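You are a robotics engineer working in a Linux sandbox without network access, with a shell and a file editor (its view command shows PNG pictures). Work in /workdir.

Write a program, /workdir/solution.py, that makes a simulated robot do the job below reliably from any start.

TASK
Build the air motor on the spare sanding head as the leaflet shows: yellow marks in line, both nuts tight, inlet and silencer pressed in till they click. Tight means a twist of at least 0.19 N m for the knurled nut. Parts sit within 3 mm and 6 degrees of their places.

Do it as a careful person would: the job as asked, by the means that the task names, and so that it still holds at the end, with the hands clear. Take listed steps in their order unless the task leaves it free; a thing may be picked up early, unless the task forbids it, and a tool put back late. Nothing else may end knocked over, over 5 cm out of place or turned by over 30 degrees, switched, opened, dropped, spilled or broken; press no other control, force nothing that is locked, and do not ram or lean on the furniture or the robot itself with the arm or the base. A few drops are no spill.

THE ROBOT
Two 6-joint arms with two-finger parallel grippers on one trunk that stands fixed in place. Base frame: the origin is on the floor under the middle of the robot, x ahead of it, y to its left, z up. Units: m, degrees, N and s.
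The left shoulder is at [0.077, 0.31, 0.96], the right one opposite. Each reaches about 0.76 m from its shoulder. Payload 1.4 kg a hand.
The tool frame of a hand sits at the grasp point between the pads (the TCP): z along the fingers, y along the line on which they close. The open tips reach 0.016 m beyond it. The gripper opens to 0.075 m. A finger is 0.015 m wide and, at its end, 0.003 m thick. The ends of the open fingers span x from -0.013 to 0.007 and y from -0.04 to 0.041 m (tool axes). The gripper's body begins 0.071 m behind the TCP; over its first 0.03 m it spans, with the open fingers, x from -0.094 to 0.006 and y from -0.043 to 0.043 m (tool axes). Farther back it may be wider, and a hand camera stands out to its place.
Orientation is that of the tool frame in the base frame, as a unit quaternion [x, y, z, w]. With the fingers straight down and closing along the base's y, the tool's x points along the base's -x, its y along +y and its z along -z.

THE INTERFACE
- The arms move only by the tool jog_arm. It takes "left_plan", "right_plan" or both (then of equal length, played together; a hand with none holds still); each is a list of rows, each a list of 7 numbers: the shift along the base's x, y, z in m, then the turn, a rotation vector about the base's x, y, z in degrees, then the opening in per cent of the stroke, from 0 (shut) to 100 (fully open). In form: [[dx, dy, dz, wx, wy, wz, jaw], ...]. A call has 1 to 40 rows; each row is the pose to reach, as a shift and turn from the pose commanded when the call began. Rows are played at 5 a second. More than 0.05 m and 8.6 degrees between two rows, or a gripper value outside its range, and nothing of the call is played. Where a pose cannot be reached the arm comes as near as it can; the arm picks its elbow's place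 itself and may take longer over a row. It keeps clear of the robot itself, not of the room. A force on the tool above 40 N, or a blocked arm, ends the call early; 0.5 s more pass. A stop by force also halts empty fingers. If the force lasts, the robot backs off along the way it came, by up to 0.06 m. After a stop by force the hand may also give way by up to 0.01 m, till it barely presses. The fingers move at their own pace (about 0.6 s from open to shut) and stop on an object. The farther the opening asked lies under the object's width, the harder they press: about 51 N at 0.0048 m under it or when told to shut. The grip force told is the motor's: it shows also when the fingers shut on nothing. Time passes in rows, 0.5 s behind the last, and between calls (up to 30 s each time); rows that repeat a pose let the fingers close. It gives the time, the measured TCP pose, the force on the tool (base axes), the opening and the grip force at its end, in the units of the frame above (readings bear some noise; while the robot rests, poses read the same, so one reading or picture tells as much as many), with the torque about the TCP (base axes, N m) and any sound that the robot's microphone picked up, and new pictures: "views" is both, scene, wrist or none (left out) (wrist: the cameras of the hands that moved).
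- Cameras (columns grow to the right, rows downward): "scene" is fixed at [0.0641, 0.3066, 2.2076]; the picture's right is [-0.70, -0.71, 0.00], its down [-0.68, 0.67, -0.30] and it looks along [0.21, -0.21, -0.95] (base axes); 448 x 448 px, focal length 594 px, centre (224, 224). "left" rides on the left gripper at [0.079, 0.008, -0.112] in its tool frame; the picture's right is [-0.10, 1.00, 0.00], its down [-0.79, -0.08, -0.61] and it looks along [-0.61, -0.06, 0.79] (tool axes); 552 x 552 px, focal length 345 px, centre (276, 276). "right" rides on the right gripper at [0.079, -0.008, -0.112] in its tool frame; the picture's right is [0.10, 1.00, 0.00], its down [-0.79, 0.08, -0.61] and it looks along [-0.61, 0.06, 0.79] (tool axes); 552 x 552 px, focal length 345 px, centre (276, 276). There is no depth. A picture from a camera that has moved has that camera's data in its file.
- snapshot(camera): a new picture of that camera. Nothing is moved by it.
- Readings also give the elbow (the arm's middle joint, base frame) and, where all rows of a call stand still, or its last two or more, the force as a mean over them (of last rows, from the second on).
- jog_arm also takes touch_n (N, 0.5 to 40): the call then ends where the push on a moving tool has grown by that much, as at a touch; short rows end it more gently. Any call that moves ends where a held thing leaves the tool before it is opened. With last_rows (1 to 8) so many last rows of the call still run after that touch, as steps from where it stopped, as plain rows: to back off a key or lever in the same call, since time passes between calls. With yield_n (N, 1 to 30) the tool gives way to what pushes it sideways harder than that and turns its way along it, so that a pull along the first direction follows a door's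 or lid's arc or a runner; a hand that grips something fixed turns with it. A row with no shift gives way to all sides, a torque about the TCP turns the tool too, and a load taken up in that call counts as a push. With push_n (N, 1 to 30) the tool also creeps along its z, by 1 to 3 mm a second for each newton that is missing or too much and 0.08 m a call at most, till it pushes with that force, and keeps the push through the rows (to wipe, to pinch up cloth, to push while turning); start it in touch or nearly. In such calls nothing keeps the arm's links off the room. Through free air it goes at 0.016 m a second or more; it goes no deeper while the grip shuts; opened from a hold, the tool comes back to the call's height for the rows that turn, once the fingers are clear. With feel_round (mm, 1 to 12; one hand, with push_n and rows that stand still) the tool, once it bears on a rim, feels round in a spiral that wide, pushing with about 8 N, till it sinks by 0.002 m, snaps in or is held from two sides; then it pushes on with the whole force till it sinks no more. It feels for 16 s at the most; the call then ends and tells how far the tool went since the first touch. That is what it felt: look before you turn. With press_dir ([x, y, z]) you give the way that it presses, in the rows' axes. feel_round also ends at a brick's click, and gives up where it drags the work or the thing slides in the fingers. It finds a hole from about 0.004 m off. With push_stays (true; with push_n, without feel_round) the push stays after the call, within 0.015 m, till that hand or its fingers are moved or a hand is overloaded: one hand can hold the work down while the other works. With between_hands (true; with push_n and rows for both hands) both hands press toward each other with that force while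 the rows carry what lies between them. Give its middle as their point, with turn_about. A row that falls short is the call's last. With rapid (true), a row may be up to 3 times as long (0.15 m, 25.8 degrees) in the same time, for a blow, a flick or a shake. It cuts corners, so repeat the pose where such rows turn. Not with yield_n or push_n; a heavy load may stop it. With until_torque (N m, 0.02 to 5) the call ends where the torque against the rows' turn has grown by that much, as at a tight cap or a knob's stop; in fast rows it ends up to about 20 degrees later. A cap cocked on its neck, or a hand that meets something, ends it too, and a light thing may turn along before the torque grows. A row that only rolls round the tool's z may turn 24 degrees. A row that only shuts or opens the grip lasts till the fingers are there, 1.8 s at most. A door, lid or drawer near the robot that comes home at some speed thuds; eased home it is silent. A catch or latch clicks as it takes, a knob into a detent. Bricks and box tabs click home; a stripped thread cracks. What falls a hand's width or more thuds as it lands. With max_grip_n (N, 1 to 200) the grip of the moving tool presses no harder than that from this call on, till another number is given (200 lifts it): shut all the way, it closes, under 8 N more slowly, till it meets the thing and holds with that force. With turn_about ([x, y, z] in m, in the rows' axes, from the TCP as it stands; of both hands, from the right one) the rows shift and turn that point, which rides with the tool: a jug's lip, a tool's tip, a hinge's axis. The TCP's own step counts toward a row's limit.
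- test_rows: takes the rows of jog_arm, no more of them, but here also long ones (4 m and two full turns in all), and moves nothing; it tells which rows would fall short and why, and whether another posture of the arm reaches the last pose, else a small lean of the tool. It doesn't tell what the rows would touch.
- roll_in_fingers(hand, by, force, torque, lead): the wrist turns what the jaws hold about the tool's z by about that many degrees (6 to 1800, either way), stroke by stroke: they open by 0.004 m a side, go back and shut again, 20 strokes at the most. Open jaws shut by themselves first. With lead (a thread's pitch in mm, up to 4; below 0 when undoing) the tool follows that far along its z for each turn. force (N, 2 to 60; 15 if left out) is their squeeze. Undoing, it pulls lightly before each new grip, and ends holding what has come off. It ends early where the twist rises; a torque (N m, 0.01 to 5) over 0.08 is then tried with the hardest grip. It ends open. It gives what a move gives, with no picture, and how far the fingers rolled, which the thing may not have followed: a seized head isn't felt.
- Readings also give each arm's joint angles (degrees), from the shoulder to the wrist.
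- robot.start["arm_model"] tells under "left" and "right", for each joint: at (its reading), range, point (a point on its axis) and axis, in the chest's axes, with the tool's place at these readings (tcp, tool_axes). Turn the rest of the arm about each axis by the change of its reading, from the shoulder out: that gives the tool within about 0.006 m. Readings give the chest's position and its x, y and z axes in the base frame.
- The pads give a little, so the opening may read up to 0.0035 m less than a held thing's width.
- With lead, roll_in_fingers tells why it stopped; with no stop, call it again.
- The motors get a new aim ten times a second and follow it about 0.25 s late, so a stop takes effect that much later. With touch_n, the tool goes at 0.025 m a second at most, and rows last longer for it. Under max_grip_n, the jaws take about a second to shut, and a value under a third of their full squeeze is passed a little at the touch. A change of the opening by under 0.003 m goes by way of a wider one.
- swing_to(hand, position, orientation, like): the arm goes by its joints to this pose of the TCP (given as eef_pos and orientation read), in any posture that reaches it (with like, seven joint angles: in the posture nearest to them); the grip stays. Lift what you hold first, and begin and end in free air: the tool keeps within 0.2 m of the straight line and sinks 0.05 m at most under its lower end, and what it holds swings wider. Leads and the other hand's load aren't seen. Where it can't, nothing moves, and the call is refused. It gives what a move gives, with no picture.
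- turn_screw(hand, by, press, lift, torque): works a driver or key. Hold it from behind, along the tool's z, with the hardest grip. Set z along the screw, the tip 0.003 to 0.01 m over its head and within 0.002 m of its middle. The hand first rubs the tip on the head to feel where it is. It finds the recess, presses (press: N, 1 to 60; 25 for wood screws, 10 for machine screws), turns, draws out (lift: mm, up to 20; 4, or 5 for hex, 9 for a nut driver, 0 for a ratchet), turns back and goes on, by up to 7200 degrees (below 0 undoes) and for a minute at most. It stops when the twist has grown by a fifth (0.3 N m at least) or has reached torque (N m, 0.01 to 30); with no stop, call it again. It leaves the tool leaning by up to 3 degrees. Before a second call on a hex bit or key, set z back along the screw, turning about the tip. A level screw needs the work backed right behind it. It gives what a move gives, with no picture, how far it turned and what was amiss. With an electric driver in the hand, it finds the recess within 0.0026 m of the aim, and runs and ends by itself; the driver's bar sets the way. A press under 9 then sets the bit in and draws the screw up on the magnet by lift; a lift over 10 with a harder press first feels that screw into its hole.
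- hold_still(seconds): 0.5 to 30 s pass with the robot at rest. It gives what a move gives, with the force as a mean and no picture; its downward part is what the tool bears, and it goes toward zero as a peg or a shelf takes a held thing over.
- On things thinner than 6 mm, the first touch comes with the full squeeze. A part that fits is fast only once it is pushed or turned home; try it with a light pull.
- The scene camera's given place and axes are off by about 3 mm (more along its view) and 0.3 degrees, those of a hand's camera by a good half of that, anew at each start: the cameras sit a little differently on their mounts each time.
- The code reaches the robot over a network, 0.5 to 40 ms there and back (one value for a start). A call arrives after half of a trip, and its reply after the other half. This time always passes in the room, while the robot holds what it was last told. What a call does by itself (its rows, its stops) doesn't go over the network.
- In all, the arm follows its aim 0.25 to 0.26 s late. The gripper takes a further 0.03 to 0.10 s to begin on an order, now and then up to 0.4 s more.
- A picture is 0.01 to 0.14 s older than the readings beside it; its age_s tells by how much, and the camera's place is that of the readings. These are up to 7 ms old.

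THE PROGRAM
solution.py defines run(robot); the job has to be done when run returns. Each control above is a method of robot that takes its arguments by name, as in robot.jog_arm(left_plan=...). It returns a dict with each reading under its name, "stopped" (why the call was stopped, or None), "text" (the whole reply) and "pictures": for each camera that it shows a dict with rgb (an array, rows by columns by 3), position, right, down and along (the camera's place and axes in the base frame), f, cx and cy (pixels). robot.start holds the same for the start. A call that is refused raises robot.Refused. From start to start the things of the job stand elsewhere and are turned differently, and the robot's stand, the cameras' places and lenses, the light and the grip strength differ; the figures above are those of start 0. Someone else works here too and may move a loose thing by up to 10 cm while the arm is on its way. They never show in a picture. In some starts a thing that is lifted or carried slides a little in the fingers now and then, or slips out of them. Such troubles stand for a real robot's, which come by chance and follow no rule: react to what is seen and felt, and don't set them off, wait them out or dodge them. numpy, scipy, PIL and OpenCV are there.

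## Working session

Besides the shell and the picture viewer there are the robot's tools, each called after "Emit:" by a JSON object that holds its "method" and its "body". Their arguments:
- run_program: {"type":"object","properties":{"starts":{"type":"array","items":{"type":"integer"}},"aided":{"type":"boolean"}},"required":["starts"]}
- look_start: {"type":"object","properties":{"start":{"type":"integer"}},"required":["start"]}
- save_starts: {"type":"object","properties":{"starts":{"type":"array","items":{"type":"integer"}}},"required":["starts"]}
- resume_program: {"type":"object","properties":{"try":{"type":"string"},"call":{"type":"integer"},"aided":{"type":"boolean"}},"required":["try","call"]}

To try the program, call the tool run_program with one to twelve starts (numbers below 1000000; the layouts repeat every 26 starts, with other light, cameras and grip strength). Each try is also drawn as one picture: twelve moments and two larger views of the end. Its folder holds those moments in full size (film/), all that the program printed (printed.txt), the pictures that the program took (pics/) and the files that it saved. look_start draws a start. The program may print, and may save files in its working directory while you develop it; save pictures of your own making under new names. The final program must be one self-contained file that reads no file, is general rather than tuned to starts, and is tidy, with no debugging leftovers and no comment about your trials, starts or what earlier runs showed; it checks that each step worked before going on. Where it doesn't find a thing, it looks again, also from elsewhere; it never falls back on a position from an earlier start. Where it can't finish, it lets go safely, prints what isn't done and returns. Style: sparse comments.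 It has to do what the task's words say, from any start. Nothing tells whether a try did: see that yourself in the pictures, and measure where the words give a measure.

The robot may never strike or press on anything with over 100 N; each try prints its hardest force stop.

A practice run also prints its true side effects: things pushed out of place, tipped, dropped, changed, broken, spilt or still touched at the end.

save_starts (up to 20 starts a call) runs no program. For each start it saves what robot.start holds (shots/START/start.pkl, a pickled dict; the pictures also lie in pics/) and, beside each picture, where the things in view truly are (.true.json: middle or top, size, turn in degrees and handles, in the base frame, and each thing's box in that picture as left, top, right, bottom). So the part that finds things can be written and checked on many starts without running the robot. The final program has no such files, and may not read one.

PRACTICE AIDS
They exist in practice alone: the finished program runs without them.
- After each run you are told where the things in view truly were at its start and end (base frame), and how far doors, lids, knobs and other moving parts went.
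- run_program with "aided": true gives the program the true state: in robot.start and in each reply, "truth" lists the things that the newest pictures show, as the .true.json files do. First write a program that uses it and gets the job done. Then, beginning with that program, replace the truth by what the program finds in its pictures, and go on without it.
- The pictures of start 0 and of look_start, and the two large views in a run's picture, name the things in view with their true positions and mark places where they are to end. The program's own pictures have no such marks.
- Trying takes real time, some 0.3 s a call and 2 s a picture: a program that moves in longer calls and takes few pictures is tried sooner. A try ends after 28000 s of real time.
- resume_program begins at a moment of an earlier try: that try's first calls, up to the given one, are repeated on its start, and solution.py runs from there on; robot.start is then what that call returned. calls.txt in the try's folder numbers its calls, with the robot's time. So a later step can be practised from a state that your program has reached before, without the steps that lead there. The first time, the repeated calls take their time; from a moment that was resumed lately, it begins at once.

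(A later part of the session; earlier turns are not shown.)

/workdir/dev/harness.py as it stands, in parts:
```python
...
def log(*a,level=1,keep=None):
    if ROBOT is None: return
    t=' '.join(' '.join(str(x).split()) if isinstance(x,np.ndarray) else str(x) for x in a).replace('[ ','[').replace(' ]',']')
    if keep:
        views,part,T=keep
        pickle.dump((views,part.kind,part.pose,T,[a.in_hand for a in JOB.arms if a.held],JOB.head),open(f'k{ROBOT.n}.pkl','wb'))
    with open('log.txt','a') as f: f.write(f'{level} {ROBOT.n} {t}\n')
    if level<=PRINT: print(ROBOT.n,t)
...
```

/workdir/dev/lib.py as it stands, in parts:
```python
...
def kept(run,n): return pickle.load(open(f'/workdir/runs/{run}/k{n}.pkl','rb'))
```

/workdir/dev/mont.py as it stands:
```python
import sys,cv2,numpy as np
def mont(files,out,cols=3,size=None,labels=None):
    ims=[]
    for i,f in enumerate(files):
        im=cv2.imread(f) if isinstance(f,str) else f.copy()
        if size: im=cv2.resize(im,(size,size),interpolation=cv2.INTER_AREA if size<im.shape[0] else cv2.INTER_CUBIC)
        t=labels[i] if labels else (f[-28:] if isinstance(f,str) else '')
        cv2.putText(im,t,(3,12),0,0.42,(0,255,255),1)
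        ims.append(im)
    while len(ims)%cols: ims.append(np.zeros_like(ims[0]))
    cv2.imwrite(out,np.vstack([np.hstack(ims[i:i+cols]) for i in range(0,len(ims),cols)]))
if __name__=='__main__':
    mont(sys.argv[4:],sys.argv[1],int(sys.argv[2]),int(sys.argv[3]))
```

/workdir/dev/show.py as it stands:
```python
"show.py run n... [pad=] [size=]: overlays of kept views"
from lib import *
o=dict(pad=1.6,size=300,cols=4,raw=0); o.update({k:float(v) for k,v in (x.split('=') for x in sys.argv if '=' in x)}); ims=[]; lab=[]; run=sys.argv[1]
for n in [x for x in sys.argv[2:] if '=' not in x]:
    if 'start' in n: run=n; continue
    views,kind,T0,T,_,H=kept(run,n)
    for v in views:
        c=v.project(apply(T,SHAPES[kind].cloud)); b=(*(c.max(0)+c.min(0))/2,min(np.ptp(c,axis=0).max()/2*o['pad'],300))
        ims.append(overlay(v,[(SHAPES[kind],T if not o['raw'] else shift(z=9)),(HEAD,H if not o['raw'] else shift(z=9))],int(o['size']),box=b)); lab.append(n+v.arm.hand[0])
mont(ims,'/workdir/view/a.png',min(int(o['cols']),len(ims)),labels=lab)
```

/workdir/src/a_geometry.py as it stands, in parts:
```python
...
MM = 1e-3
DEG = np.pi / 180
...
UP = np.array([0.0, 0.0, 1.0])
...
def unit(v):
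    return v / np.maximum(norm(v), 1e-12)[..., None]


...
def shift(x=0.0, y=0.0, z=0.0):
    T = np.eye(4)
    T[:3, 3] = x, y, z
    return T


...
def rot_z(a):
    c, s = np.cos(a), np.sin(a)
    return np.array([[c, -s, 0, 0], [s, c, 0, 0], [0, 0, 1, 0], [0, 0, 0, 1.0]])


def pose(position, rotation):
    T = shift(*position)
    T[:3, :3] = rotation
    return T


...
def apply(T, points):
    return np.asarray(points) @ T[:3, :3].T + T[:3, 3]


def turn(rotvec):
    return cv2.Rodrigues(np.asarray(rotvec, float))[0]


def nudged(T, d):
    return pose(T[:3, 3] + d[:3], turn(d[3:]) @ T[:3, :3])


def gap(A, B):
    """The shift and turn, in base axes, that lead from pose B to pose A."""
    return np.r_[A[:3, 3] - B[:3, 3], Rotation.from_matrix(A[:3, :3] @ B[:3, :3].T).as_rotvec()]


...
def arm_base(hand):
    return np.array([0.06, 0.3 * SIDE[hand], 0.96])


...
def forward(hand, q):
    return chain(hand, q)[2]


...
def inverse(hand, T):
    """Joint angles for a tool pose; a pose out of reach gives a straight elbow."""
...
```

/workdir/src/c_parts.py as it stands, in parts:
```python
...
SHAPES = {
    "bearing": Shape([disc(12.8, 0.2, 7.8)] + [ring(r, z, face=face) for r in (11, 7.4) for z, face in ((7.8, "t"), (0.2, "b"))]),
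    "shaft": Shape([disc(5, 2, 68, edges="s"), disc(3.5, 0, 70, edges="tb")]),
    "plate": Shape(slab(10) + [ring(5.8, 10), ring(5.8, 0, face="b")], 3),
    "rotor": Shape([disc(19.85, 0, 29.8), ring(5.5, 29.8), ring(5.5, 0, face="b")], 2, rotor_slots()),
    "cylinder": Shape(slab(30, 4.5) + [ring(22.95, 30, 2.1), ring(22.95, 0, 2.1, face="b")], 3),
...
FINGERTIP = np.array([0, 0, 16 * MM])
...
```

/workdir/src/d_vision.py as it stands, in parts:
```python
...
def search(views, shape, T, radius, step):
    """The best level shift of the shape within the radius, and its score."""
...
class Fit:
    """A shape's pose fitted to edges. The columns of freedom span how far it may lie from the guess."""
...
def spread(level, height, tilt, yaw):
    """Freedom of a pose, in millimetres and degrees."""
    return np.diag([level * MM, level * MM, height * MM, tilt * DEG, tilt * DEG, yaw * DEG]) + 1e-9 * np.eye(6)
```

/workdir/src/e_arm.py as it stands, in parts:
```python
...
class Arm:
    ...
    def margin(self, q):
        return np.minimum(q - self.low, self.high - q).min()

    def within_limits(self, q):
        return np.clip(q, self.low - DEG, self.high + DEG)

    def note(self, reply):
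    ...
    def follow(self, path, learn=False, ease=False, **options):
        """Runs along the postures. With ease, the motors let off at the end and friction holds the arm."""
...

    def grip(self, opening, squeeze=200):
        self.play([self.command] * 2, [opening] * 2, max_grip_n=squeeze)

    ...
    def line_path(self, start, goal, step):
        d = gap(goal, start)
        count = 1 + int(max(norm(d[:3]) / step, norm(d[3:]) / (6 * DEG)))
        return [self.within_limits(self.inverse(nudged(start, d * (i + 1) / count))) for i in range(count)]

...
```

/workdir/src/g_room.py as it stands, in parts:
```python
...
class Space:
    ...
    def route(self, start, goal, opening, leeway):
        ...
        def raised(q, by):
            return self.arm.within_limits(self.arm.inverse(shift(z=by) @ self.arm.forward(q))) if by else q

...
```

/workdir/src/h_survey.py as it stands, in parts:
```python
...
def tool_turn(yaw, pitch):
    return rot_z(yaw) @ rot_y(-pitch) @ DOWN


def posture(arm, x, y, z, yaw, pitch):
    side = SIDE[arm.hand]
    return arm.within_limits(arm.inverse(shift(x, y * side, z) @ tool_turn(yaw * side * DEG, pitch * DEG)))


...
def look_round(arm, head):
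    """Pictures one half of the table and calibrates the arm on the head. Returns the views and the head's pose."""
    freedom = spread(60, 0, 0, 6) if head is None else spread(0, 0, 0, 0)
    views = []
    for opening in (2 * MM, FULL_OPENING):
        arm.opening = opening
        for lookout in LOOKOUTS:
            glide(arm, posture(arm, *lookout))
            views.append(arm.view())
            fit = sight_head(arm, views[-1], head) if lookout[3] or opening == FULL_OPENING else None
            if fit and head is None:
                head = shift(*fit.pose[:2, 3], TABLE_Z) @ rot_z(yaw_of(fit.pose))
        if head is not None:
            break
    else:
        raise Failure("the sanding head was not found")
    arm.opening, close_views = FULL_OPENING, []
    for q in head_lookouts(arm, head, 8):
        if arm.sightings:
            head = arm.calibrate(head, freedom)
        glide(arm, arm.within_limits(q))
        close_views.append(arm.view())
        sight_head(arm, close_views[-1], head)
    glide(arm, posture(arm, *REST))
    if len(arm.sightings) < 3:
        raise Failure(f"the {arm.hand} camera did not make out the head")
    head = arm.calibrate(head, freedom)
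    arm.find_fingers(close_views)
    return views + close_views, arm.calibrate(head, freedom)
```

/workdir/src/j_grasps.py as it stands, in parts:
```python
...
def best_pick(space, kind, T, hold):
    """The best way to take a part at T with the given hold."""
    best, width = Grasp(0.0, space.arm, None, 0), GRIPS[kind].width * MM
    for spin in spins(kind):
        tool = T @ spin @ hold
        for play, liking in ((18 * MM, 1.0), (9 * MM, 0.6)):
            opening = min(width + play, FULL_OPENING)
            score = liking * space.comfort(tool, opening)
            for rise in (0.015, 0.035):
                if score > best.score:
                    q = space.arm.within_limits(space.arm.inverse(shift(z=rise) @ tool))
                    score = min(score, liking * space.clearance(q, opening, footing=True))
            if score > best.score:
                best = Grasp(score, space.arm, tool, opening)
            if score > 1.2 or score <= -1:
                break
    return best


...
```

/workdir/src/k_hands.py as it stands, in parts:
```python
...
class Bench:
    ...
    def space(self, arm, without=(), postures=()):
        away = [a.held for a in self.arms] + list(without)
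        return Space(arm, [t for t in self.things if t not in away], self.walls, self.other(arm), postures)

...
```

```bash
cd /workdir && cat dev/lib.py dev/p1.py; ls runs runs/014_start0; for s in 0 6 5; do echo "#### $s"; awk '$1<2' runs/014_start$s/log.txt | cut -c1-220; done
```

```text
import os
os.environ['OPENBLAS_NUM_THREADS']='1'
import sys,glob,pickle,time,json
sys.path.insert(0,'/workdir/dev')
from mont import mont
for _f in sorted(glob.glob('/workdir/src/*.py')): exec(compile(open(_f).read(),_f,'exec'))
np.set_printoptions(suppress=True,linewidth=200)
def campose(p): return pose(p['position'],Rotation.from_matrix(np.c_[p['right'],p['down'],p['along']]).as_matrix())
def overlay(view,items,size=400,pad=1.25,gamma=.7,box=None):
    px=[view.edges(s,T)[1] for s,T in items]; a=px[0] if len(px[0]) else view.project(items[0][1][None,:3,3])
    c=(a.max(0)+a.min(0))/2; r=max((a.max(0)-a.min(0)).max()/2*pad,14)
    if box is not None: c,r=np.array(box[:2],float),box[2]
    k=size/(2*r); M=np.array([[-k,0,size/2+k*c[0]],[0,-k,size/2+k*c[1]]])
    im=cv2.warpAffine((255*(view.rgb[...,::-1]/255.)**gamma).astype('u1'),M,(size,size),flags=cv2.INTER_CUBIC)
    for a,col in zip(px,[(0,0,255),(0,255,255),(255,0,255),(255,255,0)]*9):
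        for u in a: cv2.circle(im,tuple(np.round((M@np.r_[u,1])*16).astype(int)),14,col,-1,cv2.LINE_AA,4)
    return im
def tune(make,par,obs,freedom,free=None,iters=5,marks=None):
    "fit shape parameters; obs: list of [views,T]"
    par=dict(par); keys=free or list(par)
    for it in range(iters):
        sh=make(**par); A=np.eye(len(keys))*2; b=np.zeros(len(keys)); reach=max(1.5,4-it)
        alt=[make(**{**par,k:par[k]+1e-5}) for k in keys]; sup=[]
        for n,o in enumerate(obs):
            f=Fit(o[0],sh,o[1],freedom,start=o[2] if len(o)>2 else None,reaches=(reach,reach),marks=marks[n] if marks else None); o[2:]=[f.pose]; T=f.pose; sup.append(f.support)
            rows=[]
            for v in o[0]:
                local,px,nr=v.edges(sh,T)
                if len(local)<5: continue
                e,w=v.find_edges(px,nr,reach); w=w/(1+(e/(reach/3))**2)
                PJ=np.einsum('ni,nij->nj',nr,pixel_jacobian(v,apply(T,local),T[:3,3])); cols=[]
                for s2 in alt:
                    l2=s2.edges(apply(inv(T),v.camera[:3,3]))[0]
                    from scipy.spatial import cKDTree
                    d,i=cKDTree(l2).query(local); dl=(l2[i]-local)*(d<1e-6)[:,None]/1e-5
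                    cols.append((PJ[:,:3]*(dl@T[:3,:3].T)).sum(1))
                rows.append(np.column_stack([PJ@freedom*(0 if marks else 1),*cols,e,w]))
            if not rows: continue
            R=np.vstack(rows); J=R[:,:-2]; H=J.T@(R[:,-1:]*J); g=J.T@(R[:,-1]*R[:,-2]); S=H[6:,:6]@np.linalg.inv(H[:6,:6]+np.eye(6))
            A+=H[6:,6:]-S@H[:6,6:]; b+=g[6:]
        d=np.clip(np.linalg.solve(A,b)*1.3,-2,2)
        for k,x in zip(keys,d): par[k]=round(par[k]+x,3)+1.1e-4
    print({k:round(float(v),2) for k,v in par.items()},'support',np.round(np.percentile(sup,[0,50]),2))
    return par
class FakeRobot:
    def __init__(s,reply): s.start=reply
    def snapshot(s,camera): return {'pictures':{camera:s.pic}}
def logview(a,e):
    a.note(e['reply']); a.command,a.sag=e['command'],e['sag']; a.robot.pic=e['p']; v=a.view(); v.tag=e['tag']; return v
U=np.r_[[MM]*3,[DEG]*3]
def surveys(): return {int(d.split('start')[1]):d for d in sorted(glob.glob('/workdir/runs/01[0-3]_start*')) if os.path.exists(d+'/log.pkl')}
def loadlog(d): return [e for e in pickle.load(open(d+'/log.pkl','rb')) if e['h']!='scene']
NAMES={'ball bearing':'bearing','motor shaft':'shaft','end plate':'plate','rotor':'rotor','motor cylinder':'cylinder','vane':'vane','motor cover':'cover','washer':'washer','knurled nut':'nut','air inlet':'inlet','silencer':'silencer','vane block':'block','parts board':'board'}
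def truths(log):
    out={}
    for e in log:
        for t in e.get('truth') or []:
            if t['name'] in NAMES: out[(t['name'],*t['centre'])]=(NAMES[t['name']],shift(*t['centre'][:2],t['foot_top_z'][0])@rot_z((t['yaw']+90)*DEG))
    return list(out.values())
exec(compile(open('/workdir/dev/harness.py').read(),'harness','exec'))
def kept(run,n): return pickle.load(open(f'/workdir/runs/{run}/k{n}.pkl','rb'))
from lib import *
HEADS=pickle.load(open('dev/heads.pkl','rb'))
for s,d in surveys().items():
    log=loadlog(d); H=HEADS[s%26]; things=true_things({(t['name'],*t['centre']):t for e in log for t in e['truth']}.values())+[Thing('head',H,HEAD)]
    arms=[Arm(FakeRobot(log[0]['reply']),h) for h in SIDE]; walls=np.array([[0,-1,H[1,3]+.58]]); t0=time.time(); out=[]
    for kind,x,y,z,entry,drops in [('bearing',0,0,62,8,(5,)),('shaft',0,0,58,12,(0,)),('plate',0,0,70,81,(0,10,20)),('rotor',0,0,80,48,(0,8)),('cylinder',0,0,80,71,(0,8)),('plate',0,0,110,41,(0,)),('bearing',0,0,120,8,(0,)),('cover',0,0,120,31,(0,)),('washer',0,36,136,15,(4,)),('washer',0,-36,136,15,(4,)),('nut',0,36,147,4,(0,)),('nut',0,-36,147,4,(0,)),('inlet',-16,0,135,12,(0,)),('silencer',16,0,135,12,(0,))]:
        pl=Place(kind,H@shift(x*MM,y*MM,z*MM),entry,drops); res=[]
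        for p in things:
            if p.kind==kind and not p.built:
                sp=[Space(a,[t for t in things if t is not p],walls) for a in arms]; sc=place_scores(sp,pl); g=direct_grasp(kind,p.pose,sc)
                res.append((g.score,sc[0][0] if sc else 0,direct_grasp(kind,p.pose,[(2,x,h) for x in sp for h,_ in holds(kind)]).score if g.score<.9 else 0,g,p))
        r=max(res,key=lambda r:r[0]); g=r[3]; r[4].pose=pl.pose; r[4].built=True
        out.append(f"{kind[:3]} {r[0]:.1f}"+(f"{g.arm.hand[0]}{np.arcsin(-g.tool[2,0])/DEG:.0f}" if g.arm else '')+(f"[{r[1]:.1f},{r[2]:.1f}]" if r[0]<.9 else ''))
    print(s,H[:2,3].round(2),*out,round(time.time()-t0))
runs:
002_start1
004_start0
005_start18
006_start0
006_start26
007_start0
007_start26
008_start0
008_start26
009_start26
010_start4
011_start0
011_start1
011_start10
011_start11
011_start12
011_start2
011_start29
011_start5
011_start6
011_start7
011_start8
011_start9
012_start0
012_start4
013_start12
014_start0
014_start5
014_start6

runs/014_start0:
calls.txt
ck0_68.pkl
film
film.png
k70.pkl
k72.pkl
log.txt
pics
printed.txt
solution.py
#### 0
0 68 FETCH bearing [0.341 -0.276 0.74] right 1.83 pitch 10
1 70   relocate bearing [-0.6 1.8 -0. 0. -0. 0.] 0.86 114
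1 72   relocate bearing [0.7 -0.3 -0.2 -0. 0.1 -0.] 0.8 114
1 72   pick miss [2.5 0.8 -1.7] [-0. -0.7 0.3]
1 79   width 24.6 18.1
1 80   lifted [-0.02 0.06 -0.8 0.49 -0.01 -0.04] [0. -0.19 -0.15 -0.12 -0.02 0.]
1 82 Traceback (most recent call last):

#### 6
0 68 FETCH bearing [0.469 -0.496 0.74] right 1.92 pitch 5
1 70   relocate bearing [10. -0.5 0.4 -0. 0. -0.] 0.85 115
1 72   relocate bearing [0.6 1. -0.2 -0. 0. 0.] 0.81 115
1 72   pick miss [2.8 0.7 -1.] [-0.1 -0.4 0.7]
1 74   width 24.3 19.9
1 75   lifted [0.04 0.8 -0.07 0.22 0.08 -0.52] [-0. -0.32 -0.17 0.03 0.08 -0.]
1 80   held [0.7 -0.2 -1.3 0.5 1.2 -0.] 0.71 106
1 80  engage [-0.1 1.1 -11.9 1.1 0.4 0.] aside 4.51
1 83   held [-0. 0.1 0.3 0.2 0.2 -0.] 0.69 108
1 83  engage [1.3 -1.1 -5.7 0. -0. -0.] aside 2.82
1 89   held [-0.1 -0.1 0. -0. -0.2 -0.] 0.7 113
1 89  engage [-2. -1.3 -5.7 -0.2 0.7 -0.] aside 0.48
1 101   held [-0. -0.1 -0.4 0.1 -0.5 -0.] 0.76 74
1 101  engage [0.4 0.2 2.8 -0.2 -0.3 -0.] aside 0.63
1 106   inspect [-0.2 -0.3 0.3 -0.5 -0. -0.] 0.78 165
0 106 FETCH shaft [0.558 0.256 0.746] left 1.88 pitch 20
1 108   relocate shaft [-0.1 3.1 -0.1 0. -0. 0.] 0.92 62
1 110   relocate shaft [-0. 0.1 0.4 -0.1 0. 0.] 0.94 62
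1 110   pick miss [0.6 -1.3 -3.6] [0.2 -0.2 -0.2]
1 115   width 9.0 31.3
1 116   lifted [-0.11 0.72 0.33 -0.2 0.03 0.09] [-0. -0.34 -0.21 -0.27 -0. 0.]
1 121   held [1.7 -0.2 -2.5 0.4 0.6 -0.1] 0.77 113
1 121  engage [7. -2.6 -0.7 -0.7 -1.6 0.] aside 7.85
1 124   held [-0.4 0.1 0. -0. -0.4 0.] 0.8 113
1 124  engage [2.2 -3.1 -0.3 -0.7 -0.4 0.] aside 4.02
1 127   held [0.1 0. -0. -0. 0.1 0.] 0.8 113
1 127  engage [1.7 -2.3 -0.3 -0.5 -0.4 0.] aside 3.0
1 130   held [0.1 0. 0.1 -0. 0.2 0.] 0.8 113
1 130  engage [2.2 -1.3 -2.2 -0.2 -0.7 0.] aside 3.39
1 137   held [-0.2 0.1 0.1 -0.1 -0.2 0.] 0.86 113
1 137  engage [-0.6 0.4 -2.7 0.2 -0. 0.] aside 0.17
1 140   held [-0.2 -0.1 -0. 0.1 -0.2 -0.] 0.81 98
1 140  engage [0.6 -0.8 4.4 -0.2 -0.4 0.] aside 0.5
1 141   slide [-0.5 0.6 -0.4 0.1 0.1 -0.1] 0
1 146   inspect [-0. 0.4 0.4 -0.1 -0.3 -0.3] 0.82 147
0 146 FETCH plate [0.414 -0.249 0.74] right 1.87 pitch 15
1 148   relocate plate [6.3 1.7 -0.3 -0.1 0. 0.5] 0.83 161
1 150   relocate plate [-0. 0.6 0.2 0. 0. 0.] 0.78 160
1 150   pick miss [1.4 2.1 -0.7] [0.3 -0.5 0.2]
1 152   width 57.8 42.3
1 153   lifted [-0.13 0.82 0.62 -0.02 -0.28 0.24] [0. -0.24 -0.16 -0.14 -0.01 0.03]
1 158   held [-0.2 -0.1 -0.7 0.6 -0.1 0.3] 0.8 293
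1 158  engage [1.9 0.5 -0.7 0.7 -0.5 0.4] aside 2.05
1 161   held [0. -0. -0. -0. -0. -0.] 0.85 294
1 161  engage [0.2 2.2 0.1 0.2 -0.6 0.] aside 2.21
1 164   held [0. 0. -0.1 -0. -0. -0.1] 0.82 294
1 164  engage [0.9 2.5 -0. 0.3 -0.8 0.2] aside 2.64
1 167   held [-0.1 0. 0.2 0. -0. 0.1] 0.82 288
1 167  engage [-0.4 2.5 -1.6 0.5 -0.4 0.6] aside 2.67
1 171   held [0. 0. -0.1 -0. -0. 0.] 0.82 291
1 171  engage [-0. -0.3 -1.8 -0.3 -0.6 0.5] aside 0.25
1 175   held [0.3 -0.1 -0.8 -0.1 0.4 0.1] 0.72 283
1 175  engage [0.1 0.8 7.6 0.8 -1.6 0.4] aside 1.02
1 176   slide [0.1 -1. 38.4 -0.7 0.9 0.2] 50
1 177   slide [0.2 -0.6 14.8 -0.1 -0.1 -0.1] 16
1 178   slide [-0.2 -0.5 0.1 -0.2 0. -0.1] 0
1 183   inspect [-0.4 -0.6 0.4 -0.1 -0. -0.1] 0.94 285
0 183 FETCH rotor [0.367 0.264 0.74] left 1.85 pitch 20
1 185   relocate rotor [-1.8 1.8 1.8 0.1 -0.1 -2.6] 0.63 189
1 187   relocate rotor [-0.5 1. 0.7 0.1 -0.1 -0.3] 0.66 188
1 187   pick miss [2.1 2.4 0.5] [0.1 -0.6 -0.3]
1 189   width 39.6 30.3
1 190   lifted [-0. -0.1 0.25 0.2 -0.38 -0.65] [-0. -0.2 -0.15 -0.13 0.11 0.01]
1 195   held [0.2 0.1 -0.6 -0.1 -0.8 0.7] 0.68 253
1 195  engage [2.4 -1. -1.3 0.1 0.1 0.] aside 2.93
1 206   held [0.2 0.1 -0.3 -0.1 0.1 0.2] 0.62 255
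1 206  engage [0.5 -0.5 -2. 0.3 0.5 0.] aside 1.11
1 213   held [0. -0. 0. 0.1 0.1 0.2] 0.61 254
1 213  engage [-0.7 0.3 -2.4 0.5 0.7 0.] aside 0.37
1 225   held [-0.4 -0.1 0.5 0.1 -0.2 0.1] 0.71 245
1 225  engage [1. -0.6 5.7 0.1 -0.2 -0.] aside 0.22
1 226   slide [-0.1 -0.2 20.3 0.2 0.1 -0.] 19
1 227   slide [-0.8 -0.2 1.1 0. -0.1 -0.2] 0
1 232   inspect [0. 0.4 0.3 -0.3 -0.1 -2.4] 0.75 322
0 232 FETCH cylinder [0.502 0.163 0.74] right 1.77 pitch 35
1 235   relocate cylinder [4.8 9.5 2.3 -0. -0.2 -0.2] 0.4 206
1 235 Traceback (most recent call last):

#### 5
0 68 FETCH bearing [0.27 0.006 0.74] right 1.92 pitch 5
1 70   relocate bearing [-0.6 1.9 -0.4 -0. 0. -0.] 0.82 114
1 72   relocate bearing [0.2 0.4 0.1 -0. 0. 0.] 0.75 114
1 72   pick miss [2.1 2.7 -0.7] [0.4 -0.2 -0.]
1 75   width 24.4 17.9
1 76   lifted [-0.23 0.38 -0.37 0.21 -0.07 0.53] [0. -0.25 -0.14 0.11 -0.05 0.]
1 82   held [-0.3 0.1 -0.7 0.2 0.6 -0.] 0.74 46
1 82  engage [0. -1.5 -8.4 0.6 0.3 0.] aside 2.7
1 89   held [-0.1 -0. -0.1 0. -0.2 -0.] 0.63 55
1 89  engage [-2.2 -2. -8.6 0.4 0.9 0.] aside 0.56
1 98   held [-0. 0.1 -0. -0. -0.3 0.] 0.68 40
1 98  engage [-0. 0.4 1.2 1.1 0. 0.] aside 0.47
1 103   inspect [-0.2 0. 0.1 -0. -0.2 -0.4] 0.74 74
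0 103 FETCH shaft [0.594 0.179 0.746] left 1.84 pitch 30
1 105   relocate shaft [-0.6 -0.5 -0.2 0. -0. 0.] 0.9 62
1 107   relocate shaft [0.1 0.1 0.9 0. -0. -0.] 0.92 64
1 107   pick miss [0.9 -0.9 -1.] [-0.2 -0.3 -0.4]
1 110   width 8.8 34.3
1 111   lifted [-0.05 0.99 0.12 -0.43 0.56 0.29] [-0. -0.38 -0.24 -0.5 -0.02 -0.]
1 116   held [1.7 0.1 -1.5 0. 0.6 0.] 0.76 126
1 116  engage [1. -0.7 -2.1 -0.4 -0.7 0.] aside 2.04
1 127   held [-0. 0. -0. -0.1 -0. 0.] 0.76 126
1 127  engage [-0.8 2. -2.4 0.2 -0.4 -0.] aside 1.66
1 138   held [0. -0.1 -0.1 0.1 -0.1 -0.] 0.79 126
1 138  engage [-0.7 0.8 -3.1 0.1 -0.4 -0.] aside 0.24
1 144   held [-0.2 -0. 0.1 0. -0.2 -0.] 0.73 108
1 144  engage [0.1 0.2 4.4 -0.2 -0.8 0.] aside 1.59
1 145   slide [-0.4 -1. -0.9 0.1 0.1 0.] 0
1 150   inspect [0.1 -0.1 0.4 0.4 0.5 0.4] 0.84 144
0 150 FETCH plate [0.353 -0.304 0.74] right 1.88 pitch 5
1 152   relocate plate [2.9 -0.5 -0.1 -0. 0. 0.6] 0.85 158
1 154   relocate plate [0.5 -0. 0.9 0. -0. 0.3] 0.82 158
1 154   pick miss [1.5 -0.6 0.] [0.1 -0.1 -0.1]
1 157   width 57.6 43.2
1 158   lifted [0.1 0.48 0.45 -0.06 -0.09 0.08] [-0. -0.19 -0.13 0.04 -0.15 -0.]
1 163   held [0.1 0. -0.2 0. 0.1 0.3] 0.79 282
1 163  engage [2.8 0.1 0.3 0.4 -1.4 0.2] aside 2.79
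1 166   held [0.1 -0.1 -0.2 0.1 0.1 0.1] 0.74 281
1 166  engage [2.1 1.2 0.2 0.4 -1. -0.1] aside 2.36
1 169   held [-0. 0. 0.1 -0. 0.1 -0.] 0.78 281
1 169  engage [2.4 1.5 0.3 0.4 -0.9 -0.1] aside 2.74
1 172   held [-0.1 0.1 0.2 -0.2 -0.1 -0.] 0.78 283
1 172  engage [2.2 1.1 0.3 0.3 -0.9 0.4] aside 2.36
1 175   held [-0. 0. 0. 0. -0. -0.] 0.8 283
1 175  engage [2.4 1.5 0.4 0.3 -1. -0.] aside 2.67
1 178   held [0.1 -0. -0.1 0.1 0. 0.1] 0.75 281
1 178  engage [2.6 1.3 0.5 0.4 -0.9 0.1] aside 2.78
1 181   held [-0. 0. 0. -0. -0.1 0.] 0.77 283
1 181  engage [3. 1.5 0.3 0.4 -0.9 -0.] aside 3.24
1 184   held [-0. 0. -0. -0. -0. -0.] 0.74 283
1 184  engage [1.2 -0.3 0.3 0.1 -0.4 -0.1] aside 1.17
1 187   held [-0. 0. 0.1 -0.1 0. -0.] 0.77 282
1 187  engage [3.2 0.9 0.4 0.4 -1. -0.1] aside 3.28
1 190   held [0. -0. -0.1 0. 0.1 -0.1] 0.77 280
1 190  engage [1.4 0. 1.2 0.3 -0.5 0.1] aside 1.2
1 193   held [0. -0. -0. 0. 0.1 -0.] 0.76 279
1 193  engage [0.9 0.2 2. 0.4 -0.4 -0.2] aside 0.6
1 196   held [-0. 0. 0. 0.1 -0.1 0.1] 0.76 281
1 196  engage [2.5 2.1 0.4 0.4 -0.8 -0.1] aside 3.19
1 199   held [-0. -0. -0. 0.1 -0. 0.] 0.74 282
1 199  engage [2.5 1.7 0.4 0.3 -0.6 0.7] aside 2.92
1 202   held [-0. 0. 0.1 -0.2 -0.1 -0.] 0.79 283
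1 202  engage [0.6 0.7 -0.7 0.1 -0.3 -0.] aside 0.98
1 203 Traceback (most recent call last):
```

```bash
cd /workdir && tail -n 14 runs/014_start0/log.txt | cut -c1-200; tail -n 6 runs/014_start0/calls.txt | cut -c1-400; cat runs/014_start0/printed.txt | cut -c1-300 | tail -n 20; ls runs/014_start0/film; cd dev; python3 show.py 014_start6 235 size=500
```

```text
                    ~~~~~~~~~~~~~^^^^^^^^^^^^^^^^^^^^^^^^^^^^^^^^^^^^^^^^^^^^^^
  File "solution.py", line 1523, in fit_part
    seat, entry, drop = self.bring(arm, place)
                        ~~~~~~~~~~^^^^^^^^^^^^
  File "solution.py", line 1516, in bring
    self.travel(arm, arm.within_limits(arm.inverse(shift(z=clear) @ seat @ hold)))
    ~~~~~~~~~~~^^^^^^^^^^^^^^^^^^^^^^^^^^^^^^^^^^^^^^^^^^^^^^^^^^^^^^^^^^^^^^^^^^^
  File "solution.py", line 1286, in travel
    self.run_through(arm, stops)
    ~~~~~~~~~~~~~~~~^^^^^^^^^^^^
  File "solution.py", line 1292, in run_through
    raise Failure(f"the {arm.hand} arm stopped on its way: {arm.reply['stopped']}")
sol.Failure: the right arm stopped on its way: None

77 90.5 s jog_arm
78 91.4 s jog_arm
79 93.3 s jog_arm
80 95.2 s jog_arm
81 98.0 s jog_arm
82 105.3 s jog_arm
step 0 82     self.run_through(arm, stops)
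    ~~~~~~~~~~~~~~~~^^^^^^^^^^^^
  File "solution.py", line 1292, in run_through
    raise Failure(f"the {arm.hand} arm stopped on its way: {arm.reply['stopped']}")
sol.Failure: the right arm stopped on its way: None

real 15 cpu 7
00_0s.png
01_11s.png
02_16s.png
03_28s.png
04_41s.png
05_47s.png
06_58s.png
07_64s.png
08_76s.png
09_90s.png
10_95s.png
11_105s.png
```

View /workdir/runs/014_start0/film.png

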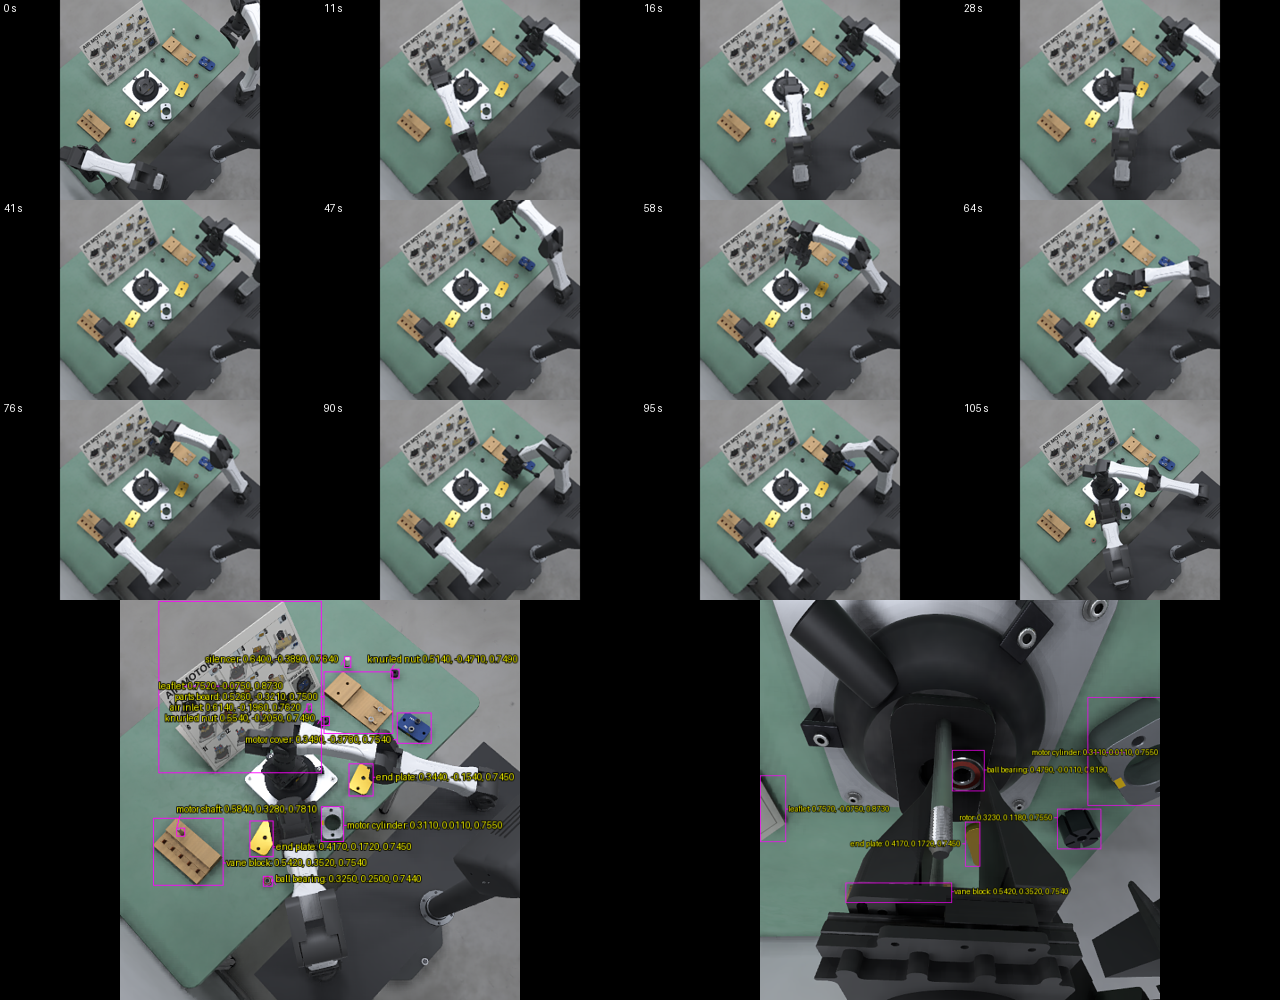

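View /workdir/view/a.png

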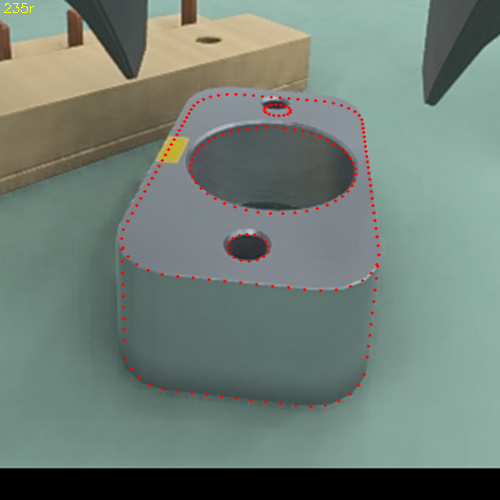

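```bash
cd /workdir && python3 - <<'E'
import cv2
a=cv2.imread('runs/014_start0/film/11_105s.png'); print(a.shape)
h,w=a.shape[:2]
cv2.imwrite('view/a.png',cv2.resize(a[int(h*.2):int(h*.8),int(w*.15):int(w*.75)],(800,800),interpolation=cv2.INTER_CUBIC))
E
```

```text
(400, 640, 3)
```

View /workdir/view/a.png

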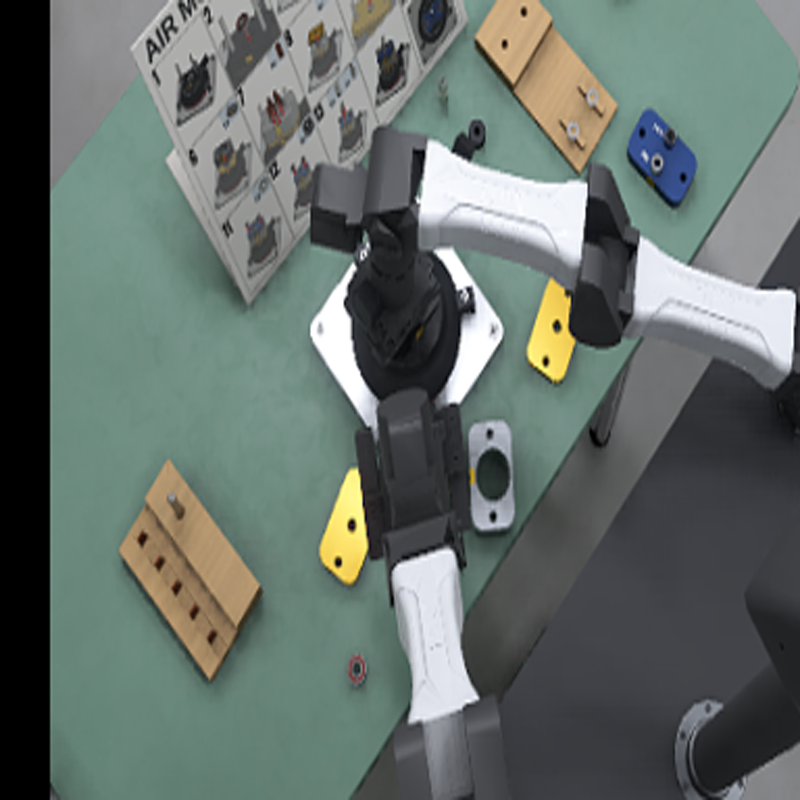

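```bash
cd /workdir && cat > solution.py <<'E'
def run(robot):
    print(robot.start["text"])
E
```

```text
(no output)
```

Emit:
{"method": "resume_program", "body": {"try": "014_start0", "call": 82, "aided": true}}

```text
start 0: the program ran to its end; ended at 105 s after 0 calls; force stops 0; side effects: am bearing1 is still touched; picture: runs/015_start0/film.png
truly, at the start (base frame, m): ball bearing middle [0.325, 0.25, 0.744], turned 60.0 degrees; ball bearing middle [0.341, -0.276, 0.744], turned 29.0 degrees; motor shaft middle [0.584, 0.328, 0.781], turned -85.0 degrees; end plate middle [0.417, 0.172, 0.745], turned -73.0 degrees; end plate middle [0.344, -0.154, 0.745], turned 108.0 degrees; rotor middle [0.323, 0.118, 0.755], turned 43.0 degrees; motor cylinder middle [0.311, 0.011, 0.755], turned 138.0 degrees; vane middle [0.476, 0.368, 0.761], turned -85.0 degrees; vane middle [0.508, 0.371, 0.761], turned -85.0 degrees; vane middle [0.54, 0.373, 0.761], turned -85.0 degrees; vane middle [0.572, 0.376, 0.761], turned -85.0 degrees; vane middle [0.603, 0.379, 0.761], turned -85.0 degrees; motor cover middle [0.349, -0.378, 0.754], turned -173.0 degrees; washer middle [0.456, -0.304, 0.757], turned -86.0 degrees; washer middle [0.459, -0.348, 0.757], turned -86.0 degrees; knurled nut middle [0.514, -0.471, 0.749], turned 106.0 degrees
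truly, at the end (base frame, m): ball bearing middle [0.325, 0.25, 0.744], turned 60.0 degrees; ball bearing middle [0.479, -0.011, 0.819], turned 106.0 degrees; motor shaft middle [0.584, 0.328, 0.781], turned -85.0 degrees; end plate middle [0.417, 0.172, 0.745], turned -73.0 degrees; end plate middle [0.344, -0.154, 0.745], turned 108.0 degrees; rotor middle [0.323, 0.118, 0.755], turned 43.0 degrees; motor cylinder middle [0.311, 0.011, 0.755], turned 138.0 degrees; vane middle [0.476, 0.368, 0.761], turned -85.0 degrees; vane middle [0.508, 0.371, 0.761], turned -85.0 degrees; vane middle [0.54, 0.373, 0.761], turned -85.0 degrees; vane middle [0.572, 0.376, 0.761], turned -85.0 degrees; vane middle [0.603, 0.379, 0.761], turned -85.0 degrees; motor cover middle [0.349, -0.378, 0.754], turned -173.0 degrees; knurled nut middle [0.514, -0.471, 0.749], turned 106.0 degrees; knurled nut middle [0.554, -0.205, 0.749], turned 27.0 degrees; air inlet middle [0.614, -0.196, 0.762], turned 46.0 degrees
time_s: 105.3
left_eef_pos: [0.338, 0.1021, 0.8666]
left_orientation: [0.289, 0.901, -0.11, 0.304]
left_force: [0.8, -0.2, 2.1]
left_ft_torque: [0.11, 0.03, 0.03]
left_width: 0.0752
left_finger_force: 0.2
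left_joint angles: [34.6, -0.1, 0.0, 137.7, 4.7, 88.2, -0.3]
left_elbow: [0.0746, 0.2905, 1.2249]
right_eef_pos: [0.4881, 0.0187, 0.8545]
right_orientation: [0.708, -0.696, -0.049, -0.105]
right_force: [-5.7, -5.2, -2.6]
right_ft_torque: [0.26, -0.32, -0.04]
right_width: 0.0245
right_finger_force: 17.6
right_joint angles: [38.2, 66.5, 0.0, 29.7, 72.5, 82.9, -52.1]
right_elbow: [0.2654, -0.1396, 1.0643]
right joints allow a turn about the tool's z of: [10.0, -60.0]
chest position: [-0.0001, -0.0, 0.9601]
chest axes: [[1.0, 0.0, 0.0], [0.0, 1.0, 0.0], [0.0, 0.0, 1.0]]
```

```bash
cd /workdir && python3 - <<'E'
import re
def sub(f,a,b,n=1):
    s=open(f).read(); assert a in s,(f,a); open(f,'w').write(s.replace(a,b) if n==0 else s.replace(a,b,n))
f='src/e_arm.py'
sub(f,'''    def within_limits(self, q):
        return np.clip(q, self.low - DEG, self.high + DEG)
''','''    def reach(self, T):
        """Joint angles that put the fingertips where T has them; the tool leans if it has to."""
        tip = apply(T, FINGERTIP)
        across = unit(np.cross(UP, tip - arm_base(self.hand)))
        tried = []
        for lean in sorted(np.arange(-45, 30, 1.5), key=abs):
            tried.append(self.inverse(turned_about(T, tip, across * lean * DEG)))
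            if self.margin(tried[-1]) > -DEG:
                break
        return np.clip(max(tried, key=self.margin), self.low - DEG, self.high + DEG)
''')
sub(f,'self.within_limits(self.inverse(nudged(start, d * (i + 1) / count)))','self.reach(nudged(start, d * (i + 1) / count))')
sub(f,'''    def grip(self''','''    def land(self, goal, rise=14 * MM):
        """Comes down on the goal with every joint on the move, which leaves the least to friction."""
        tip = apply(goal, FINGERTIP)
        twist = 2 * DEG * (unit((tip - arm_base(self.hand)) * [1, 1, 0]) - UP)
        high = shift(z=rise) @ turned_about(goal, tip, twist)
        descent = self.line_path(high, goal, rise / 2.9)
        if self.follow(self.line_path(self.tool, high, 0.012) + descent, ease=True):
            moved = np.abs(descent[-1] - self.reach(high)) > 0.5 * DEG
            self.sag += 0.6 * moved * np.clip(descent[-1] - self.q, -DEG, DEG)
            log('   land', ((self.q - descent[-1]) / DEG).round(2), ((descent[-1] - self.reach(high)) / DEG).round(1), 'sag', (self.sag / DEG).round(2), level=2)  #D

    def grip(self''')
sub('src/a_geometry.py','''def gap(A, B)''','''def turned_about(T, pivot, rotvec):
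    R = turn(rotvec)
    return pose(pivot + R @ (T[:3, 3] - pivot), R @ T[:3, :3])


def gap(A, B)''')
sub('src/g_room.py','self.arm.within_limits(self.arm.inverse(shift(z=by) @ self.arm.forward(q)))','self.arm.reach(shift(z=by) @ self.arm.forward(q))')
sub('src/h_survey.py','arm.within_limits(arm.inverse(shift(x, y * side, z) @ tool_turn(yaw * side * DEG, pitch * DEG)))','np.clip(arm.inverse(shift(x, y * side, z) @ tool_turn(yaw * side * DEG, pitch * DEG)), arm.low - DEG, arm.high + DEG)')
sub('src/h_survey.py','arm.within_limits(q)','np.clip(q, arm.low, arm.high)')
sub('src/j_grasps.py','space.arm.within_limits(space.arm.inverse(shift(z=rise) @ tool))','space.arm.reach(shift(z=rise) @ tool)')
s=open('src/k_hands.py').read()
s=re.sub(r'arm\.within_limits\(arm\.inverse\((.*?(?:tool|hold))\)\)',r'arm.reach(\1)',s); open('src/k_hands.py','w').write(s)
E
cat > dev/ed.py <<'E'
import re
def sub(f,a,b):
    f='/workdir/'+(f if '/' in f else __import__('glob').glob(f'/workdir/src/{f}_*')[0][9:]); s=open(f).read(); assert s.count(a)==1,(f,s.count(a),a); open(f,'w').write(s.replace(a,b))
def put(f,text):
    "replaces the def/class whose header begins text (same indent), or appends it"
    f=__import__('glob').glob(f'/workdir/src/{f}_*')[0]; s=open(f).read(); text=text.strip('\n')+'\n'
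    ind,kind,name=re.match(r'( *)(def|class) (\w+)',text).groups()
    ms=list(re.finditer(rf'^{ind}{kind} {name}\b.*\n(?:\n*{ind} +.*\n)*',s,re.M)); assert len(ms)<2,name
    s=s[:ms[0].start()]+text+s[ms[0].end():] if ms else s.rstrip('\n')+('\n\n' if ind else '\n\n\n')+text
    open(f,'w').write(s)
def cut(f,name):
    f=__import__('glob').glob(f'/workdir/src/{f}_*')[0]; s=open(f).read()
    m=re.search(rf'\n*^( *)(?:def|class) {name}\b.*\n(?:\n*\1 +.*\n)*',s,re.M); open(f,'w').write(s[:m.start()]+'\n'+s[m.end():])
E
grep -n within_limits src/*.py; cd dev; cat > t.py <<'E'
from lib import *
views,kind,T0,T,_,H=kept('014_start6',235)
for fr in (spread(7,1.5,.3,4),spread(7,3,.6,4)):
  for z in (-4,0,4):
    for a in (0,-5,5):
      st=search(views,SHAPES[kind],shift(z=z*MM)@T0@rot_z(a*DEG),14*MM,14*MM/16)
      f=Fit(views,SHAPES[kind],T0,fr,(5,4,3,2,1.5),st[0]); print(z,a,round(st[1],2),(gap(f.pose,T0)/U).round(1),round(f.support,2))
E
python3 t.py
```

```text
src/m_job.py:32:        postures = [arm.within_limits(arm.inverse(shift(z=z) @ seat @ hold)) for z in (place.entry + 3 * MM, drop, place.entry + 0.04)]
src/m_job.py:35:        self.travel(arm, arm.within_limits(arm.inverse(shift(z=clear) @ seat @ hold)))
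-4 0 0.17 [-6.8  5.2 -2.3 -0.   0.1  1.1] 0.15
-4 -5 0.13 [-3.3 -0.3 -2.  -0.1  0.1 -7.8] 0.14
-4 5 0.15 [-8.1  3.1 -1.  -0.1  0.1  2.1] 0.18
0 0 0.26 [ 2.2  8.1  5.4  0.5 -0.3  0.4] 0.73
0 -5 0.22 [ 4.6  9.3  2.7  0.1 -0.3 -0.1] 0.42
0 5 0.24 [ 2.1  8.   5.2  0.4 -0.1  0.4] 0.68
4 0 0.49 [ 2.2  8.1  5.5  0.6 -0.4  0.4] 0.7
4 -5 0.32 [ 2.2  8.1  5.5  0.5 -0.4  0.4] 0.7
4 5 0.38 [ 2.3  8.1  5.5  0.6 -0.4  0.5] 0.71
-4 0 0.17 [-6.1  6.1 -2.7 -0.3  0.5  1.6] 0.17
-4 -5 0.13 [ 2.8  5.6 -7.3  0.1 -0.  -3.9] 0.2
-4 5 0.15 [-7.1  4.2 -1.2 -0.5  0.7  1.9] 0.19
0 0 0.26 [ 2.5  8.5  5.4  1.  -0.4  0.4] 0.75
0 -5 0.22 [ 3.9  9.1  3.9  0.5 -0.5  0.3] 0.63
0 5 0.24 [ 2.5  8.5  5.4  1.  -0.4  0.4] 0.77
4 0 0.49 [ 2.5  8.5  5.4  1.  -0.4  0.4] 0.75
4 -5 0.32 [ 2.5  8.6  5.4  1.  -0.5  0.4] 0.75
4 5 0.38 [ 2.5  8.5  5.4  1.  -0.4  0.5] 0.76
```

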